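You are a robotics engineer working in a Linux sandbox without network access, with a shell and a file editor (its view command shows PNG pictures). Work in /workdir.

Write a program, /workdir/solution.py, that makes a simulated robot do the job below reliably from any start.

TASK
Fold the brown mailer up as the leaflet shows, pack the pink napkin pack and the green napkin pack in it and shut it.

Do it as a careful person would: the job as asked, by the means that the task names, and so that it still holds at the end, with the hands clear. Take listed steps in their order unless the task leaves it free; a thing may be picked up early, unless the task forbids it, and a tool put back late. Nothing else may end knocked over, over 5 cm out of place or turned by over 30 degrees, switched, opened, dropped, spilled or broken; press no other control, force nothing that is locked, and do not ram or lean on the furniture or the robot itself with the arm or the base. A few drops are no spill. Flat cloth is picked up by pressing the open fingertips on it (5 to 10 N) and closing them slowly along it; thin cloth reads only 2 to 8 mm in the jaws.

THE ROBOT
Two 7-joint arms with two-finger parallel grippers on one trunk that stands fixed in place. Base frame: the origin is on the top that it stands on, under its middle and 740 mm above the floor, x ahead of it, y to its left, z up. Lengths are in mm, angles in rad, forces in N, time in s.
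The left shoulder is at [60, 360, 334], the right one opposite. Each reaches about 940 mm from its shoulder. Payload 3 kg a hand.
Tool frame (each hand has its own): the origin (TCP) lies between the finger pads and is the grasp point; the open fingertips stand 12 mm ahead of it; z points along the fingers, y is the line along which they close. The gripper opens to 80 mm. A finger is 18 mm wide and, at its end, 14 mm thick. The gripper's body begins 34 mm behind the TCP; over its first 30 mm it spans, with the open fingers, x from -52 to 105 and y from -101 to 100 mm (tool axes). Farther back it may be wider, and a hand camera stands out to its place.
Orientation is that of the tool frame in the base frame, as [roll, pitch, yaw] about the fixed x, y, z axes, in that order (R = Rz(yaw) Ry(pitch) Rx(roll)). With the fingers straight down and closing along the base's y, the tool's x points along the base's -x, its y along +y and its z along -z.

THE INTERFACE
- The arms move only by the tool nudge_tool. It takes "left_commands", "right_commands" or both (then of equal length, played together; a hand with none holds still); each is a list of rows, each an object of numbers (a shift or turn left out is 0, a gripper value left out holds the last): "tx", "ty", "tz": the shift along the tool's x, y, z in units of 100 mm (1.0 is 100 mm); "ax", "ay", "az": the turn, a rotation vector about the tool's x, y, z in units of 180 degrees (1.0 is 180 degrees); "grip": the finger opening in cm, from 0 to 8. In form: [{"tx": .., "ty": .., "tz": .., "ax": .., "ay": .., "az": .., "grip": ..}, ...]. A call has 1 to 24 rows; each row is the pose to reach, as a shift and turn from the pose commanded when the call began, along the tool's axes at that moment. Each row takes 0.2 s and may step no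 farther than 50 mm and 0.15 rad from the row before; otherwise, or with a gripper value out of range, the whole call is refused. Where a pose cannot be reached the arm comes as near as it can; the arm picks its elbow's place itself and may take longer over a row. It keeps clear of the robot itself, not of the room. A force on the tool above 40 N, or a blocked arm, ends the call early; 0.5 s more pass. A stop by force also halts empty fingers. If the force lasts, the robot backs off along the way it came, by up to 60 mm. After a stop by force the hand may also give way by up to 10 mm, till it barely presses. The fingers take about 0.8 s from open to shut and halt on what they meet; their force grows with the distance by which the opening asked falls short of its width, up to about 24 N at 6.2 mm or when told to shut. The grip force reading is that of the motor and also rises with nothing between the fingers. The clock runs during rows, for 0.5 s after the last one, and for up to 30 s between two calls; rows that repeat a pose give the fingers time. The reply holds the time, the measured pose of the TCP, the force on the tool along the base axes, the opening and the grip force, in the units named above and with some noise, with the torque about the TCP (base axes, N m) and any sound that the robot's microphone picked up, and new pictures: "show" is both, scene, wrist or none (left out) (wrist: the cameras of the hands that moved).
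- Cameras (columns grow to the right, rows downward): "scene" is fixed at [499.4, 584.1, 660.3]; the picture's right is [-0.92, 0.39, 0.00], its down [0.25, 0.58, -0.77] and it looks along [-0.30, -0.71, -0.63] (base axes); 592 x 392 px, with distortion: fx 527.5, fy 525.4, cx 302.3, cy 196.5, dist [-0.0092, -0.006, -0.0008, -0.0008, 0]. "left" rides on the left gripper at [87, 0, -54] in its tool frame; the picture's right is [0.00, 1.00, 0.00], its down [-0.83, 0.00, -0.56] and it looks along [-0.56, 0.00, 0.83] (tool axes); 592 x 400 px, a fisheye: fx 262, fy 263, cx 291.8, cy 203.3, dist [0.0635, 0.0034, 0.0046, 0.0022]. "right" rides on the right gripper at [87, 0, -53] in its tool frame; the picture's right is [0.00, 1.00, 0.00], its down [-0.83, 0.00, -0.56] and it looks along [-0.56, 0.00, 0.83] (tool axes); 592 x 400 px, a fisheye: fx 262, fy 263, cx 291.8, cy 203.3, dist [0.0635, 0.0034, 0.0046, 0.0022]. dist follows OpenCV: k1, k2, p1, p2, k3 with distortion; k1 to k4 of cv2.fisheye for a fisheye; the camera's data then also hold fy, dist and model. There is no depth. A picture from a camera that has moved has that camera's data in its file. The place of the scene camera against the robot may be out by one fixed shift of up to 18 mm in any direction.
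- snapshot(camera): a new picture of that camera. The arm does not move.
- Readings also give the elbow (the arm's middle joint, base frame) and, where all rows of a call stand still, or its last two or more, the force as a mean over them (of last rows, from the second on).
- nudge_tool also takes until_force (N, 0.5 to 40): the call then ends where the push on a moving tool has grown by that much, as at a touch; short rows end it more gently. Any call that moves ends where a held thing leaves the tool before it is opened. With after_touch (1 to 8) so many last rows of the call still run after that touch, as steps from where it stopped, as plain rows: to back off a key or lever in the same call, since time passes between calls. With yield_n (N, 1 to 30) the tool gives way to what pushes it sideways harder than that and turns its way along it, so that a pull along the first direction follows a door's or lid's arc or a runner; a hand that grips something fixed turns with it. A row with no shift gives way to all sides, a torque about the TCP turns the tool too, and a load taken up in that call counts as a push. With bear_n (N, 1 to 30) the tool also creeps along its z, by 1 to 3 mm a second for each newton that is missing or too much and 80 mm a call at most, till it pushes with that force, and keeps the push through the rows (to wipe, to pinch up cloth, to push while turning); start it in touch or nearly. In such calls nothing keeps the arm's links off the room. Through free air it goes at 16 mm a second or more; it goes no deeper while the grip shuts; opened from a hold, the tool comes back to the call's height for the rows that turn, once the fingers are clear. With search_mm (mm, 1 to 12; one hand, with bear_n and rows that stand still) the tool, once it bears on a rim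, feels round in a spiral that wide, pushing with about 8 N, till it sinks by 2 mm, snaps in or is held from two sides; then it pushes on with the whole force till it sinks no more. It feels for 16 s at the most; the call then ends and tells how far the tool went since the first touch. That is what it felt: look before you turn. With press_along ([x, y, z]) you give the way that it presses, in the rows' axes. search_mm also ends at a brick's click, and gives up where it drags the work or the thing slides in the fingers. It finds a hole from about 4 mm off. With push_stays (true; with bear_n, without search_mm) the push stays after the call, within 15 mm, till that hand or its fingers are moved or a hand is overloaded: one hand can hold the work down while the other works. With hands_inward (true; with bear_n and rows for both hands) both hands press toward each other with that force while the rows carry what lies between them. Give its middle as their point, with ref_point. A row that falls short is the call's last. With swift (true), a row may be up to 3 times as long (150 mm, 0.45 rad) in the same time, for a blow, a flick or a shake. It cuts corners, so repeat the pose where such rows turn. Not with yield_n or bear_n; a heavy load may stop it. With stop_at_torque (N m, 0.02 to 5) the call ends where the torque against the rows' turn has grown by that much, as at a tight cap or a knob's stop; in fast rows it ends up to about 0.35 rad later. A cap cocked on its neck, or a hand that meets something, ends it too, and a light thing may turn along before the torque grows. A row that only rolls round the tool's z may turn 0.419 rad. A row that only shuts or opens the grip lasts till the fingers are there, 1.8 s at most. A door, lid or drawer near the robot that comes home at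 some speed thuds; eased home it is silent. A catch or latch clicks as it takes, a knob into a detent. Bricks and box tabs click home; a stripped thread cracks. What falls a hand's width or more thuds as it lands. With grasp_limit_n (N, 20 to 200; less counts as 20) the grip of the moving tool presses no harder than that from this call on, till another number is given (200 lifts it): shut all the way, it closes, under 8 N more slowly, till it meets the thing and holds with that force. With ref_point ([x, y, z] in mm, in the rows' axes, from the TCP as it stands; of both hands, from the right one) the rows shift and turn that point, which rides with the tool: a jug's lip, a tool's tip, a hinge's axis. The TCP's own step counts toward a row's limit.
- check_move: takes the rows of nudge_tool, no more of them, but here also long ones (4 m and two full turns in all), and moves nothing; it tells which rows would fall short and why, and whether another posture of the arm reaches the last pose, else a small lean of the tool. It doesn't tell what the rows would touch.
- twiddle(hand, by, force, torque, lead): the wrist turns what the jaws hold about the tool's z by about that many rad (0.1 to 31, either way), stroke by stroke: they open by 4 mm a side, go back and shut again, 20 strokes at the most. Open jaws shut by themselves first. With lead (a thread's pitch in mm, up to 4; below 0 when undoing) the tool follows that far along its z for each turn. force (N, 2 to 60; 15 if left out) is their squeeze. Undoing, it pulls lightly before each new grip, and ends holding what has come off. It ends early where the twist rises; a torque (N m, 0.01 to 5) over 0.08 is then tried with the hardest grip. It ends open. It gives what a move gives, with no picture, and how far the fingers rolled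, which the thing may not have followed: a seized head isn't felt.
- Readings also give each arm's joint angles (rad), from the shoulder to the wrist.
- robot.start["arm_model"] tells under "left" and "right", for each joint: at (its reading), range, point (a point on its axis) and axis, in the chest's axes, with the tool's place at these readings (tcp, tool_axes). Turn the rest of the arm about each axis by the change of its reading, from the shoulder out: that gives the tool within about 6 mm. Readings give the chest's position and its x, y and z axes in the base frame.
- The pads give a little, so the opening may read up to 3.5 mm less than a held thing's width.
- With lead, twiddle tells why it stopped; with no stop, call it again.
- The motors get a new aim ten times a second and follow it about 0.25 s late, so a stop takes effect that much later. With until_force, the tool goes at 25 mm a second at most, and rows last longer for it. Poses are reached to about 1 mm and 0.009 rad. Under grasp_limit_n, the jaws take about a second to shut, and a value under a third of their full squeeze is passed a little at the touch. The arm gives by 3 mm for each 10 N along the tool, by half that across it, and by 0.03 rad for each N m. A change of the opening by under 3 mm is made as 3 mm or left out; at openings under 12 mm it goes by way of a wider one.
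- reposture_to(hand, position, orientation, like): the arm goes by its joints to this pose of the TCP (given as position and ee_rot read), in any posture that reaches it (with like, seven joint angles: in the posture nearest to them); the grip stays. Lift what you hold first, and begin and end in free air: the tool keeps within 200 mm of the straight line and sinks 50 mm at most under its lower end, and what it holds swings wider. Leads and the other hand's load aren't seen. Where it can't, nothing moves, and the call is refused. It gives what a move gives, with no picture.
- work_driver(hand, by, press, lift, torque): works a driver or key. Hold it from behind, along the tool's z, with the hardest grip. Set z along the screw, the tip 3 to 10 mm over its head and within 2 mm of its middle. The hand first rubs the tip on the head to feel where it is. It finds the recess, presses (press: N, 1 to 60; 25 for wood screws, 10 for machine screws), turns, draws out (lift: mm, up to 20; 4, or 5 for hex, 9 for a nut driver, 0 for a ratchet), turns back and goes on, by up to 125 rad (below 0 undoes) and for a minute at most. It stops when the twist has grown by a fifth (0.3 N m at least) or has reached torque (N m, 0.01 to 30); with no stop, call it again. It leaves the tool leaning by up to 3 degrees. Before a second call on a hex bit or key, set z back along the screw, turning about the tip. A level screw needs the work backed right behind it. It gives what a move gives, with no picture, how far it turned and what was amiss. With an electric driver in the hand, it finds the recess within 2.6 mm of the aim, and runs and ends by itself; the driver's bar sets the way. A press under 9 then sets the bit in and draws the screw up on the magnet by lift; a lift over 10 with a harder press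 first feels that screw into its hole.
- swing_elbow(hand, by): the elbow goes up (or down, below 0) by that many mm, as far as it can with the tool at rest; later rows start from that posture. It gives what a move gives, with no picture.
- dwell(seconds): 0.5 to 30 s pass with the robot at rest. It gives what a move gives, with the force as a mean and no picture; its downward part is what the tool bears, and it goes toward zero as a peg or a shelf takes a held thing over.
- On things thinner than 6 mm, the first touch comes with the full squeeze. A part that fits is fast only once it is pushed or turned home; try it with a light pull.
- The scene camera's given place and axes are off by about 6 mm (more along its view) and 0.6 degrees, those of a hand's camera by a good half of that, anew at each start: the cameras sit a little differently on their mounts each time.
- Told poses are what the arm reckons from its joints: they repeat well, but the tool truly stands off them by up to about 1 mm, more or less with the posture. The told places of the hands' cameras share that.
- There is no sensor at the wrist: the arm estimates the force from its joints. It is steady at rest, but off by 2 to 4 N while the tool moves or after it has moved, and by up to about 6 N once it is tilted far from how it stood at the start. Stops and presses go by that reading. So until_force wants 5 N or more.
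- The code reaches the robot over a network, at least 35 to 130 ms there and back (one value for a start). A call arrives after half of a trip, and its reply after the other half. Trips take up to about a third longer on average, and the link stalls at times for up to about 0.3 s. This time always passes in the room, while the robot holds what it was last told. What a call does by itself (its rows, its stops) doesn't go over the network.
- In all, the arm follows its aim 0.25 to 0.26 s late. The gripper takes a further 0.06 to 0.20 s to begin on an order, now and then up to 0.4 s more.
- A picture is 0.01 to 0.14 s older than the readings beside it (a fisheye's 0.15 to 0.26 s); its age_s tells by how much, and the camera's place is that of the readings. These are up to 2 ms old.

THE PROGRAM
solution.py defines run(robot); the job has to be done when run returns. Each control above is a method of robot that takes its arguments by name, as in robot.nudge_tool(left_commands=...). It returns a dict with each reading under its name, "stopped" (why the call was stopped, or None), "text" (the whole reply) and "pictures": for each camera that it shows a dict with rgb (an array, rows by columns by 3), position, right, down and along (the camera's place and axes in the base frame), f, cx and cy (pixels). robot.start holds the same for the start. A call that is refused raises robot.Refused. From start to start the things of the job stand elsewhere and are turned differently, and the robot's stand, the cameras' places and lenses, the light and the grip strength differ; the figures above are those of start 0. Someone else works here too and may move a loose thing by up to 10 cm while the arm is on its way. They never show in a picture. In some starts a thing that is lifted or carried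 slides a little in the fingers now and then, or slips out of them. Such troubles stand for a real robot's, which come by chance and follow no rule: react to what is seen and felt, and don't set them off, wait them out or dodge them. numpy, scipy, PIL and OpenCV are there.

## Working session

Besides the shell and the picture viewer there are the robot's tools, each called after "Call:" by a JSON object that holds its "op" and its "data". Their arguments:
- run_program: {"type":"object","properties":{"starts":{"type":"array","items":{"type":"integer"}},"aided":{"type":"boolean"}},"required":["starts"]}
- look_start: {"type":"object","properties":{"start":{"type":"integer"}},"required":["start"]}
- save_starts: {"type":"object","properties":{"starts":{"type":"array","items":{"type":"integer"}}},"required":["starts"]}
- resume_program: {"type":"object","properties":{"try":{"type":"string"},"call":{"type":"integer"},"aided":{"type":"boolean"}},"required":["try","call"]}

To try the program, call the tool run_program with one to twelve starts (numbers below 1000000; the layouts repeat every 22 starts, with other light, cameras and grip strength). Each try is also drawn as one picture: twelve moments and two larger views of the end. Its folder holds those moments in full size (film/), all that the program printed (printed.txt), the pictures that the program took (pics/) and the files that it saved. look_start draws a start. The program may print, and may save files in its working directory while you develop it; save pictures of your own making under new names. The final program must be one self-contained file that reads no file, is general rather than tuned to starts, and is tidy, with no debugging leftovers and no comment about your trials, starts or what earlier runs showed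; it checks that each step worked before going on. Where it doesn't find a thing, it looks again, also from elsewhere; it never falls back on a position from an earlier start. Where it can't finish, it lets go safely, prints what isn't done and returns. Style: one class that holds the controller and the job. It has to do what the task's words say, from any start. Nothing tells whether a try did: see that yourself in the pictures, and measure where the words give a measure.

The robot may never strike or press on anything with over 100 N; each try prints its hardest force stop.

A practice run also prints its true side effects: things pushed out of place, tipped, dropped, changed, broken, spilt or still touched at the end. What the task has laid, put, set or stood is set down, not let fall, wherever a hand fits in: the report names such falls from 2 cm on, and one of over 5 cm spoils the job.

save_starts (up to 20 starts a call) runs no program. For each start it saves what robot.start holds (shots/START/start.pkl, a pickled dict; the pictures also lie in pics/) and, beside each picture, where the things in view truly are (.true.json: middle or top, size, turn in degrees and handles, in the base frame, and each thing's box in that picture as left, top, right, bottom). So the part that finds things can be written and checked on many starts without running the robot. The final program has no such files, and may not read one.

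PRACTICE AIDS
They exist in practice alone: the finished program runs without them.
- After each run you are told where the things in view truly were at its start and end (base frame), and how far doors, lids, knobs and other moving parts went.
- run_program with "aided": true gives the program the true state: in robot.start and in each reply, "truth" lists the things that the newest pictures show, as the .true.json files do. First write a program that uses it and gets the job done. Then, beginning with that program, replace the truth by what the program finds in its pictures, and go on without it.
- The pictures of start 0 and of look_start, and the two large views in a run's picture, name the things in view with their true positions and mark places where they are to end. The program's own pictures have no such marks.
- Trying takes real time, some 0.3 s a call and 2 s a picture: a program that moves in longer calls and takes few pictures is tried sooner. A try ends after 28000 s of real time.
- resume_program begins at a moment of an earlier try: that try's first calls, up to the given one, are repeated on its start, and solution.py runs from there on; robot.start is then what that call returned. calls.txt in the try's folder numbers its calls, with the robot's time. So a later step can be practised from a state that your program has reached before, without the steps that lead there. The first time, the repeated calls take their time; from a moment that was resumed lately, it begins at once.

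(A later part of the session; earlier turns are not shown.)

```bash
cd /workdir; ls; ls dev; wc -l dev/*.py; cat dev/lib0.py
```

```text
dev
pics
runs
shots
solution.py
start0
v
cam.py
e1.py
e10.py
e11.py
e12.py
e13.py
e14.py
e15.py
e2.py
e3.py
e4.py
e5.py
e6.py
e7.py
e8.py
e9.py
kin.py
lib0.py
log.pkl
mock.py
mont.py
pl.py
t1.py
   26 dev/cam.py
   14 dev/e1.py
   29 dev/e10.py
   16 dev/e11.py
   31 dev/e12.py
   11 dev/e13.py
   13 dev/e14.py
   14 dev/e15.py
   25 dev/e2.py
   25 dev/e3.py
   35 dev/e4.py
   35 dev/e5.py
   26 dev/e6.py
   34 dev/e7.py
   33 dev/e8.py
   15 dev/e9.py
   81 dev/kin.py
  100 dev/lib0.py
  260 dev/mock.py
   12 dev/mont.py
  102 dev/pl.py
   19 dev/t1.py
  956 total
import numpy as np, cv2, pickle, time
from scipy.spatial.transform import Rotation as Rot
np.set_printoptions(precision=1, suppress=True, linewidth=200)
def unit(v):
    v=np.asarray(v,float); return v/np.linalg.norm(v)
def frame(z,x):
    z=unit(z); x=np.asarray(x,float); x=unit(x-z*(x@z)); return np.column_stack([x,np.cross(z,x),z])
def rotv(v): return Rot.from_rotvec(v).as_matrix()
def Rz(d): return rotv([0,0,np.radians(d)])
LOG=[]
class Bot:
    def __init__(s,robot):
        s.r=robot; s.last=robot.start; s.cmd={}
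        for h in ('left','right'): s.cmd[h]=s.meas(h)
        s.truth={}; s.note(robot.start)
        if (type(robot).__name__=='Mock'): s.cmd=dict(robot.cmd)
        if robot.start['time_s']>0 and not (type(robot).__name__=='Mock'):
            import glob
            for f in sorted(glob.glob('/workdir/runs/*/log.pkl'))[::-1]:
                old=pickle.load(open(f,'rb')); k=[i for i,r in enumerate(old) if r.get('time_s')==robot.start['time_s'] and r['left_position']==robot.start['left_position'] and 'cmd' in r]
                if k:
                    LOG.extend(old[:k[0]+1]); s.cmd=dict(old[k[0]]['cmd']); print('cmd from',f)
                    for r in LOG: s.note(r)
                    break
    def note(s,rep):
        for t in rep.get('truth',[]) or []: s.truth[t['name']]=t
    def meas(s,h):
        return np.array(s.last[h+'_position'],float),Rot.from_euler('xyz',s.last[h+'_ee_rot']).as_matrix()
    def take(s,rep):
        s.last={**s.last,**rep}; s.note(rep); LOG.append({k:v for k,v in rep.items() if k!='pictures'}); s.save(); return rep
    def save(s):
        LOG[-1]['cmd']=dict(s.cmd)
        if not (type(s.r).__name__=='Mock'): pickle.dump(LOG,open('log.pkl','wb'))
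    def rows(s,h,poses):
        p0,R0=s.cmd[h]; out=[]
        for q in poses:
            t=R0.T@(q[0]-p0)/100; a=Rot.from_matrix(R0.T@q[1]).as_rotvec()/np.pi
            row=dict(tx=t[0],ty=t[1],tz=t[2],ax=a[0],ay=a[1],az=a[2])
            if len(q)>2 and q[2] is not None: row['grip']=q[2]/10
            out.append({k:float(v) for k,v in row.items()})
        return out
    def play(s,paths,**kw):
        n=max(len(p) for p in paths.values())
        paths={h:list(p)+[p[-1]]*(n-len(p)) for h,p in paths.items()}
        show=kw.pop('show',None)
        for i in range(0,n,24):
            a={h+'_commands':s.rows(h,p[i:i+24]) for h,p in paths.items()}
            if show and i+24>=n: a['show']=show
            rep=s.take(s.r.nudge_tool(**a,**kw))
            if rep['stopped']:
                print('STOP',rep['stopped'])
                for h in paths: s.cmd[h]=s.meas(h)
                s.save(); return rep
            for h,p in paths.items(): s.cmd[h]=p[i:i+24][-1][:2]
            s.save()
        return rep
    def line(s,a,b,step=40,turn=.13,grip=None):
        w=Rot.from_matrix(a[1].T@b[1]).as_rotvec()
        n=int(max(1,np.ceil(np.linalg.norm(b[0]-a[0])/step),np.ceil(np.linalg.norm(w)/turn)))
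        return [(a[0]+(b[0]-a[0])*k/n,a[1]@rotv(w*k/n),grip) for k in range(1,n+1)]
    def go(s,h,p,R=None,step=40,grip=None,**kw):
        R=s.cmd[h][1] if R is None else R
        return s.play({h:s.line(s.cmd[h],(np.array(p,float),R),step,grip=grip)},**kw)
    def state(s,h,tag=''):
        L=s.last; p,R=s.meas(h)
        print(tag,h,'t',L['time_s'],'p',p,'err',p-s.cmd[h][0],'rerr %.1f'%np.degrees(np.linalg.norm(Rot.from_matrix(R.T@s.cmd[h][1]).as_rotvec())),'F',np.array(L[h+'_contact_force']),'w',L[h+'_gripper_width'],'q',L[h+'_joint angles'])
    def setM(s):
        m=s.truth['brown mailer']; s.Mo=np.array([m['centre'][0],m['centre'][1],0.]); s.MR=Rz(m['yaw'])
    def P(s,tip,z=(0,0,-1),x=(0,1,0),g=None):
        R=s.MR@frame(z,x); return (s.Mo+s.MR@np.array(tip,float)-12*R[:,2],R,g)
    def to(s,h,pose,step=40,turn=.13,**kw):
        return s.play({h:s.line(s.cmd[h],pose,step,turn,grip=pose[2] if len(pose)>2 else None)},**kw)
    def path(s,h,poses,step=10,turn=.1,**kw):
        out=[];a=s.cmd[h]
        for q in poses: out+=s.line(a,q,step,turn,grip=q[2]); a=q
        return s.play({h:out},**kw)
    def tip(s,h):
        p,R=s.meas(h); return s.MR.T@(p+12*R[:,2]-s.Mo)
    def rep(s,tag,h=None):
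        m=s.truth['brown mailer']; T=[t for t in s.last.get('truth',[]) if 'now' in t]
        ab=lambda n:''.join(w[0] for w in n.split()[2:])+('d' if n.endswith(' lid') else '')
        print(tag,'t%.0f'%s.last['time_s'],'M',s.MR.T@(np.array(m['centre'])-s.Mo),m['yaw'],m['tilt'],' '.join('%s=%.0f'%(ab(t['name']),t['now']) for t in sorted(T,key=lambda t:t['name']) if abs(t['now'])>.4),
              *([ '|',h[0],s.tip(h),'F',s.MR.T@s.last[h+'_contact_force']] if h else []))
        for l in s.last['text'].split('\n'):
            if 'sound' in l or 'hear' in l or 'click' in l: print('   ',l)
    def on(s,pt,n,z,x,g=None):
        "closed fingertip resting on the plane (pt, outward normal n)"
        R=frame(z,x); n=unit(n); return s.P(np.array(pt,float)+n*(8.75*abs(R[:,0]@n)+14*abs(R[:,1]@n)),z,x,g)
    def look(s,c='scene'): return s.take(s.r.snapshot(camera=c))
    def wait(s,t=.5): return s.take(s.r.dwell(seconds=t))
    def hold(s,h,xy,x=(0,1,0),z=(0,0,-1),g=80,depth=-3,over=9):
        s.to(h,s.P([*xy,over],z,x,g),step=25); s.to(h,s.P([*xy,depth],z,x,g),step=1); s.rep('hold',h)
    def up(s,h,dz=100):
        p,R=s.cmd[h]; s.path(h,[(p+[0,0,12],R,None),(p+[0,0,dz],R,None)],step=20)
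    def press(s,h,n,rows=8):
        r=s.take(s.r.nudge_tool(**{h+'_commands':[{}]*rows},bear_n=n,push_stays=True)); s.cmd[h]=s.r.cmd[h] if type(s.r).__name__=='Mock' else s.meas(h); s.save(); s.rep('bear',h)
        if r['stopped']: print(r['stopped'])
    def bear(s,h,xy,x=(0,1,0),z=(0,0,-1),g=80,n=20,top=3.5,rows=8):
        s.to(h,s.P([*xy,top+6],z,x,g),step=25); s.to(h,s.P([*xy,top+.5],z,x,g),step=1.5); s.press(h,n,rows)
    def grip(s,h,g): return s.play({h:[(*s.cmd[h],g)]})
```

```bash
cd /workdir/dev; cat pl.py; cat e12.py e13.py e15.py
```

```text
import numpy as np
from scipy.spatial.transform import Rotation as Rot
np.set_printoptions(precision=2,suppress=True,linewidth=200)
LO=np.array([-2.862,-1.728,-2.862,0.105,-2.862,-0.576,-3.648]); HI=np.array([2.862,1.728,2.862,3.037,2.862,3.124,2.077])
SG=np.array([1,1,1,-1,1,-1,1.]); OFF=np.array([0,0,0,0,0,np.pi,np.pi/4])
DH=[(0,0,334),(0,-90,0),(0,90,316),(82.5,90,0),(-82.5,-90,384),(0,90,0),(88,90,0)]
def unit(v): v=np.asarray(v,float); return v/np.linalg.norm(v)
def pose(p=(0,0,0),rv=(0,0,0)):
    T=np.eye(4); T[:3,:3]=Rot.from_rotvec(rv,degrees=True).as_matrix(); T[:3,3]=p; return T
def flat(x,y,yaw):
    x,y,a=np.broadcast_arrays(x,y,np.radians(yaw)); T=np.zeros(x.shape+(4,4)); c,s=np.cos(a),np.sin(a)
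    T[...,0,0]=T[...,1,1]=c; T[...,1,0]=s; T[...,0,1]=-s; T[...,2,2]=T[...,3,3]=1; T[...,0,3]=x; T[...,1,3]=y; return T
def tool(tip,z,x):
    z=unit(z); x=unit(np.asarray(x,float)-z*(z@x)); T=np.eye(4); T[:3]=np.column_stack([x,np.cross(z,x),z,np.asarray(tip,float)-12*z]); return T
STEP=[pose(rv=(al,0,0))@pose((a,0,d)) for a,al,d in DH]; FLANGE=pose((0,0,207.2),(0,0,135)); MY=np.diag([1.,-1,1,1]); MX=np.diag([-1.,1,1,1])
BALLS=[(0,0,0,30,80),(0,0,0,110,62),(0,-90,0,20,85),(1,0,0,-150,57),(1,0,-40,-75,62),(1,0,-75,0,66),(2,0,0,0,60),(2,0,0,75,66),(2,0,-75,40,62),(2,0,-170,0,57),
 (3,0,0,-90,57),(3,41,30,-45,62),(3,82,60,0,64),(4,0,0,60,64),(4,-41,55,30,62),(4,-82,115,0,57),(5,0,10,-215,57),(5,0,45,-165,44),(5,0,76,-120,35),(5,0,95,-70,38),(5,0,70,0,54),(5,0,97,-5,50),
 (6,0,0,5,57),(6,44,15,0,54),(6,88,-15,0,50),(6,88,45,0,51),(7,0,0,78,49),(7,55,55,84,24),
 (8,0,0,-70,38),(8,0,36,-70,38),(8,0,-36,-70,38),(8,0,70,-58,34),(8,0,-70,-58,34),(8,0,72,-80,34),(8,0,-72,-80,34),(8,-40,0,-70,26),(8,94,0,-70,21),(8,62,0,-84,15),(8,0,30,-18,26),(8,0,-30,-18,26)]
BALLS=np.array(BALLS,float); LINK=BALLS[:,0].astype(int); CEN=np.c_[BALLS[:,1:4],np.ones(len(BALLS))]; RAD=BALLS[:,4]
def chain(q):
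    t=q*SG+OFF; F=np.empty(q.shape[:-1]+(9,4,4)); F[...,0,:,:]=pose((60,-360,0))
    for i in range(7):
        T=(F[...,i,:,:].reshape(-1,4)@STEP[i]).reshape(F[...,i,:,:].shape); c,s=np.cos(t[...,i,None]),np.sin(t[...,i,None])
        F[...,i+1,:,0]=T[...,0]*c+T[...,1]*s; F[...,i+1,:,1]=T[...,1]*c-T[...,0]*s; F[...,i+1,:,2:]=T[...,2:]
    F[...,8,:,:]=F[...,7,:,:]@FLANGE; return F
def own(h,T): return MY@T@MY if h=='left' else T
def follow(h,q,goal,n=3,keep=None):
    goal=own(h,goal); w=np.ones(7)
    if keep is not None: w[keep]=0
    for it in range(n+1):
        F=chain(q); T=F[...,8,:,:]
        e=np.concatenate([(goal[...,:3,3]-T[...,:3,3])/1000,np.cross(T[...,:3,:3],goal[...,:3,:3],axis=-2).sum(-1)/2],-1)
        if it==n: break
        ax=F[...,1:8,:3,2]*(SG*w)[:,None]; J=np.concatenate([np.cross(ax,T[...,None,:3,3]-F[...,1:8,:3,3])/1000,ax],-1)
        dq=(J@np.linalg.solve(J.swapaxes(-1,-2)@J+1e-4*np.eye(6),e[...,None]))[...,0]
        q=q+dq*np.minimum(1,.5/(np.abs(dq).max(-1,keepdims=True)+1e-9))
    miss=np.linalg.norm(e[...,:3],axis=-1)*1000+np.abs(T[...,:3,:3]-goal[...,:3,:3]).max((-1,-2))*100
    return q,miss
def posture(h,goal,swivel):
    G=own(h,goal); w=G[...,:3,3]-207*G[...,:3,2]-[60,-360,0]; az=np.arctan2(w[...,1],w[...,0]); d=np.hypot(w[...,0],w[...,1])
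    q=np.zeros(az.shape+(7,)); q[...,0]=az-.9*swivel; q[...,1]=.3+np.maximum(0,d-450)/500; q[...,2]=swivel; q[...,3]=np.clip(3.6-d/330,.8,2.8); q[...,5]=np.pi-q[...,1]-q[...,3]
    X=chain(q)[...,8,:3,:3]; r=np.arctan2((X[...,1]*G[...,:3,0]).sum(-1)-(X[...,0]*G[...,:3,1]).sum(-1),(X[...,0]*G[...,:3,0]).sum(-1)+(X[...,1]*G[...,:3,1]).sum(-1)); q[...,6]=r
    q,miss=follow(h,q,goal,9,keep=2); mid=(LO[6]+HI[6])/2; q[...,6]=(q[...,6]-mid+np.pi)%(2*np.pi)-np.pi+mid
    return q,miss
def balls(h,q):
    P=np.einsum('...kij,kj->...ki',chain(q)[...,LINK,:3,:],CEN); return P*[1,-1,1] if h=='left' else P
def gaps(A,ra,B,rb):
    d=(A*A).sum(-1)[...,None]+(B*B).sum(-1)[...,None,:]-2*A@B.swapaxes(-1,-2); return np.sqrt(np.maximum(d,0))-ra[:,None]-rb
def boxgap(P,r,T,lo,hi):
    L=(P-T[...,None,:3,3])@T[...,:3,:3]; d=np.maximum(np.subtract(lo,L),L-hi)
    return (np.linalg.norm(np.maximum(d,0),axis=-1)+np.minimum(d.max(-1),0)-r).min(-1)
I4=np.eye(4); ARM=LINK<8; FAR=LINK>=5; NEAR=LINK<=2; OUT=LINK>=3
POST=[(I4,(-40,-40,0),(40,40,80)),(I4,(-100,-32,75),(55,32,110)),(I4,(-20,-20,0),(20,20,1000))]
def margin(h,q,miss,obst=POST,why=False):
    P=balls(h,q); m=dict(joint=np.minimum(q-LO,HI-q).min(-1)*250,miss=np.where(miss>2,-miss,99),self=gaps(P[...,FAR,:],RAD[FAR],P[...,NEAR,:],RAD[NEAR]).min((-1,-2)),table=(P[...,OUT&ARM,2]-RAD[OUT&ARM]).min(-1))
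    for i,o in enumerate(obst):
        k=OUT if len(o)==3 else OUT&ARM
        m['o%d'%i]=boxgap(P[...,k,:],RAD[k],*o[:3])
    return (m if why else np.min(list(m.values()),0)),P
HH=np.where((LINK[:,None]==8)&(LINK==8),60,0)
def apart(A,B,hands=False): return (gaps(A,RAD,B,RAD)+(0 if hands else HH)).min((-1,-2))
def sweep(h,S,poses,sw,obst):
    q,miss=posture(h,S@poses[0],sw); M=[];Ps=[];Q=[]
    for T in poses:
        q,miss=follow(h,q,S@T,3); m,P=margin(h,q,miss,obst); M.append(m); Ps.append(P); Q.append(q)
    return np.min(M,0),np.stack(Ps,1),np.stack(Q,1)
OTHER=dict(left='right',right='left')
def rate(S,holder,hold,work,obst=POST,inM=(),sws=(-.6,0,.6),floor=0):
    "margin per station, best swivels"
    best=np.full(len(S),-99.); arg=np.zeros((len(S),2)); idx=np.arange(len(S))
    ob=lambda s:list(obst)+[(s@T,lo,hi,'arm') for T,lo,hi in inM]
    H=[sweep(holder,S,hold,s,ob(S)) for s in sws]; ok=np.max([h[0] for h in H],0)>floor; idx=idx[ok]
    if not len(idx): return best,arg
    for s in sws:
        m,P,_=sweep(OTHER[holder],S[idx],work,s,ob(S[idx])); k=m>floor; i=idx[k]
        for t,(mh,Ph,_) in zip(sws,H):
            v=np.minimum(np.minimum(m[k],mh[i]),apart(P[k],Ph[i][:,-1:]).min(-1)) if k.any() else np.zeros(0); b=v>best[i]; best[i[b]]=v[b]; arg[i[b]]=(t,s)
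    return best,arg
def mirror(L): return [MX@T@MY for T in L]
def grid(X,Y,A): return np.array(np.meshgrid(X,Y,A,indexing='ij')).reshape(3,-1).T
def show(G,v,cap=40):
    for x in np.unique(G[:,0]):
        print('X',x,' yaw:',' '.join('%4d'%a for a in np.unique(G[:,2])))
        for y in np.unique(G[:,1])[::-1]:
            k=(G[:,0]==x)&(G[:,1]==y); print('   Y %5d   '%y,' '.join('%4d'%min(u,cap) if u>0 else '   .' for u in v[k]))
if __name__=='__main__':
    import pickle,kin,time
    e=[]
    for s in range(44):
        d=pickle.load(open(f'../shots/{s}/start.pkl','rb'))
        for h in OTHER: e.append(np.abs(own(h,chain(np.array(d[h+'_joint angles']))[8])[:3,3]-d[h+'_position']).max())
    print('fk',max(e))
    rng=np.random.default_rng(0); G=flat(rng.uniform(100,500,500),rng.uniform(-100,200,500),rng.uniform(0,360,500))@tool((0,0,10),(.4,0,-1),(0,1,0))
    t=time.time(); q,m=posture('right',G,.5); print((m<1).mean(),time.time()-t)
    # how far the convex shapes stick out of the balls
    for i in list(kin.LINK)+[8]:
        out=[]
        for V in (kin.LINK[i] if i<8 else kin.HAND):
            w=rng.dirichlet([.5,.5],3000); P=V[rng.integers(len(V),size=3000)]*w[:,:1]+V[rng.integers(len(V),size=3000)]*w[:,1:]; k=LINK==i
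            out.append(round(gaps(P,np.zeros(3000),CEN[k,:3],RAD[k]).min(1).max()))
        print(i,out)
def run(robot):
    b=Bot(robot); b.look(); b.setM(); P=b.P
    L,R='left','right'; HX=(-1,0,0)
    b.up(R,110); b.to(R,P([-72,-66,100],x=HX,g=50)); b.to(R,P([-72,-64,18],x=HX,g=50),step=20); b.to(R,P([-72,-59,18],x=HX,g=0),step=1); b.grip(R,0); b.press(R,15)
    def ear(t,r=36):
        t=np.radians(t); n=np.array([np.sin(t),-np.cos(t),0])
        return b.on(np.array([94.8+r*np.cos(t),-59+r*np.sin(t),32])+1.5*n,n,(-.2,0,-1),(1,0,0))
    b.to(L,ear(45),step=20); b.path(L,[ear(t) for t in range(60,151,15)],step=8); b.wait(4); b.rep('ear',L)
    b.path(L,[ear(t) for t in range(135,59,-15)]); b.up(L,70); b.look(); b.rep('ear rel',L)
    FX=(0,-1,0); Y=-8
    def fin(x,z,lean=0,g=0,y=Y):
        "leading finger's outer tip corner"
        l=np.radians(lean); zz=np.array([-np.sin(l),0,-np.cos(l)]); n=np.array([-np.cos(l),0,np.sin(l)])
        return P(np.array([x,y,z])-(14+g/2)*n,zz,FX,g)
    def side(t,r,lean=0,dz=0):
        t=np.radians(t); return fin(98.2+r*np.cos(t),1.3+r*np.sin(t)+dz,lean)
    E=122
    b.to(L,P([265,Y,90],x=FX)); b.to(R,P([-72,-59,16+35],x=HX),step=10); b.to(L,fin(235,16,28),step=20); b.to(L,fin(214,16,28),step=8,show='scene'); b.rep('under',L)
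    b.to(R,P([-72,-59,17],x=HX),step=5); b.press(R,15); b.rep('lowered',L)
    for T in ((10,16),(22,30),(40,50)):
        b.path(L,[side(t,E-6-t/5,min(24+t/2,40)) for t in T],step=8); b.rep('lift%d'%T[-1],L)
    b.path(L,[side(t,E-16,40) for t in range(60,91,10)],step=12,show='scene'); b.rep('up',L)
    def over(f,rho=42,lean=0,g=0):
        f=np.radians(f); n=np.array([np.sin(f),-np.cos(f)]); c=np.array([95,63])+rho*np.array([np.cos(f),np.sin(f)])+1.5*n
        return fin(*c,lean,g)
    b.path(L,[over(f,lean=l) for f,l in ((105,30),(120,22),(135,15))],step=8); b.rep('over135',L)
    b.path(L,[over(f,48,lean=l,g=g) for f,l,g in ((150,8,20),(165,4,45),(178,0,70))],step=4,show='scene'); b.rep('over178',L)
    b.path(L,[P([92,Y,z],x=FX,g=70) for z in (45,32)],step=4,show='scene'); b.rep('down',L)
    for g,z in ((50,26),(30,24),(20,24),(14,24),(10,24),(6,24)):
        b.to(L,P([94.7,Y,z],x=FX,g=g),step=1); b.wait(.6); b.rep('g%d w%.1f'%(g,b.last['left_gripper_width']),L)
    b.wait(3); b.grip(L,50); b.up(L,90); b.look(); b.look('left'); b.rep('end',L)
def run(robot):
    b=Bot(robot); b.setM(); P=b.P
    L,R='left','right'; FX=(0,-1,0); Y=-8
    def pin(g,l,z=24,ask=None):
        l=np.radians(l); zz=np.array([-np.sin(l),0,-np.cos(l)]); n=np.array([-np.cos(l),0,np.sin(l)])
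        return P(np.array([99.9+18*max(0,-np.sin(l)),Y,z])+g/2*n,zz,FX,g if ask is None else ask)
    for g,l,ask in ((30,-8,None),(23,-8,None),(20,0,17),(16,5,12),(12,8,6),(10,4,0),(9.5,0,0),(9.5,-4,0),(9.5,0,0)):
        b.to(L,pin(g,l,ask=ask),step=1,turn=.035); b.wait(.5); b.rep('g%d l%d w%.1f f%.0f'%(g,l,b.last['left_gripper_width'],b.last['left_grip_force']),L)
    b.wait(3)
    for g in (14,20,50): b.grip(L,g); b.rep('open',L)
    b.up(L,90); b.look(); b.look('left'); b.rep('end',L)
def run(robot):
    b=Bot(robot); b.setM(); P=b.P
    L,R='left','right'; RX=(0,-1,0); X=28
    b.to(L,P([X,25,200],x=(0,1,0),z=(0,-.1,-1),g=80),turn=.14); b.bear(L,(X,25),x=(0,1,0),z=(0,-.1,-1),n=25,top=4.4)
    def fin(y,z,lean=0,x=X):
        l=np.radians(lean); zz=np.array([0,np.sin(l),-np.cos(l)]); n=np.array([0,np.cos(l),np.sin(l)])
        return P(np.array([x,y,z])-8.75*n,zz,RX,0)
    def arc(t,r,lean=0,x=X,z0=1.0):
        t=np.radians(t); return fin(-59-r*np.cos(t),z0+r*np.sin(t),lean,x)
    b.to(R,P([X,-190,200],x=RX,g=0),turn=.14); b.to(R,fin(-124,8),step=30); b.to(R,fin(-122,1),step=1.5); b.rep('down',R)
    for r in (58,55.5,53.5): b.to(R,arc(0,r),step=1); b.rep('r%g'%r,R)
    for T in ((4,8),(12,16,20),(26,32,38,45)):
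        b.path(R,[arc(t,53.5) for t in T],step=8); b.rep('lift%d'%T[-1],R)
    b.wait(1); b.path(R,[arc(42,64),arc(20,72,30,x=-40)],step=12,show='wrist'); b.rep('released',R)
```

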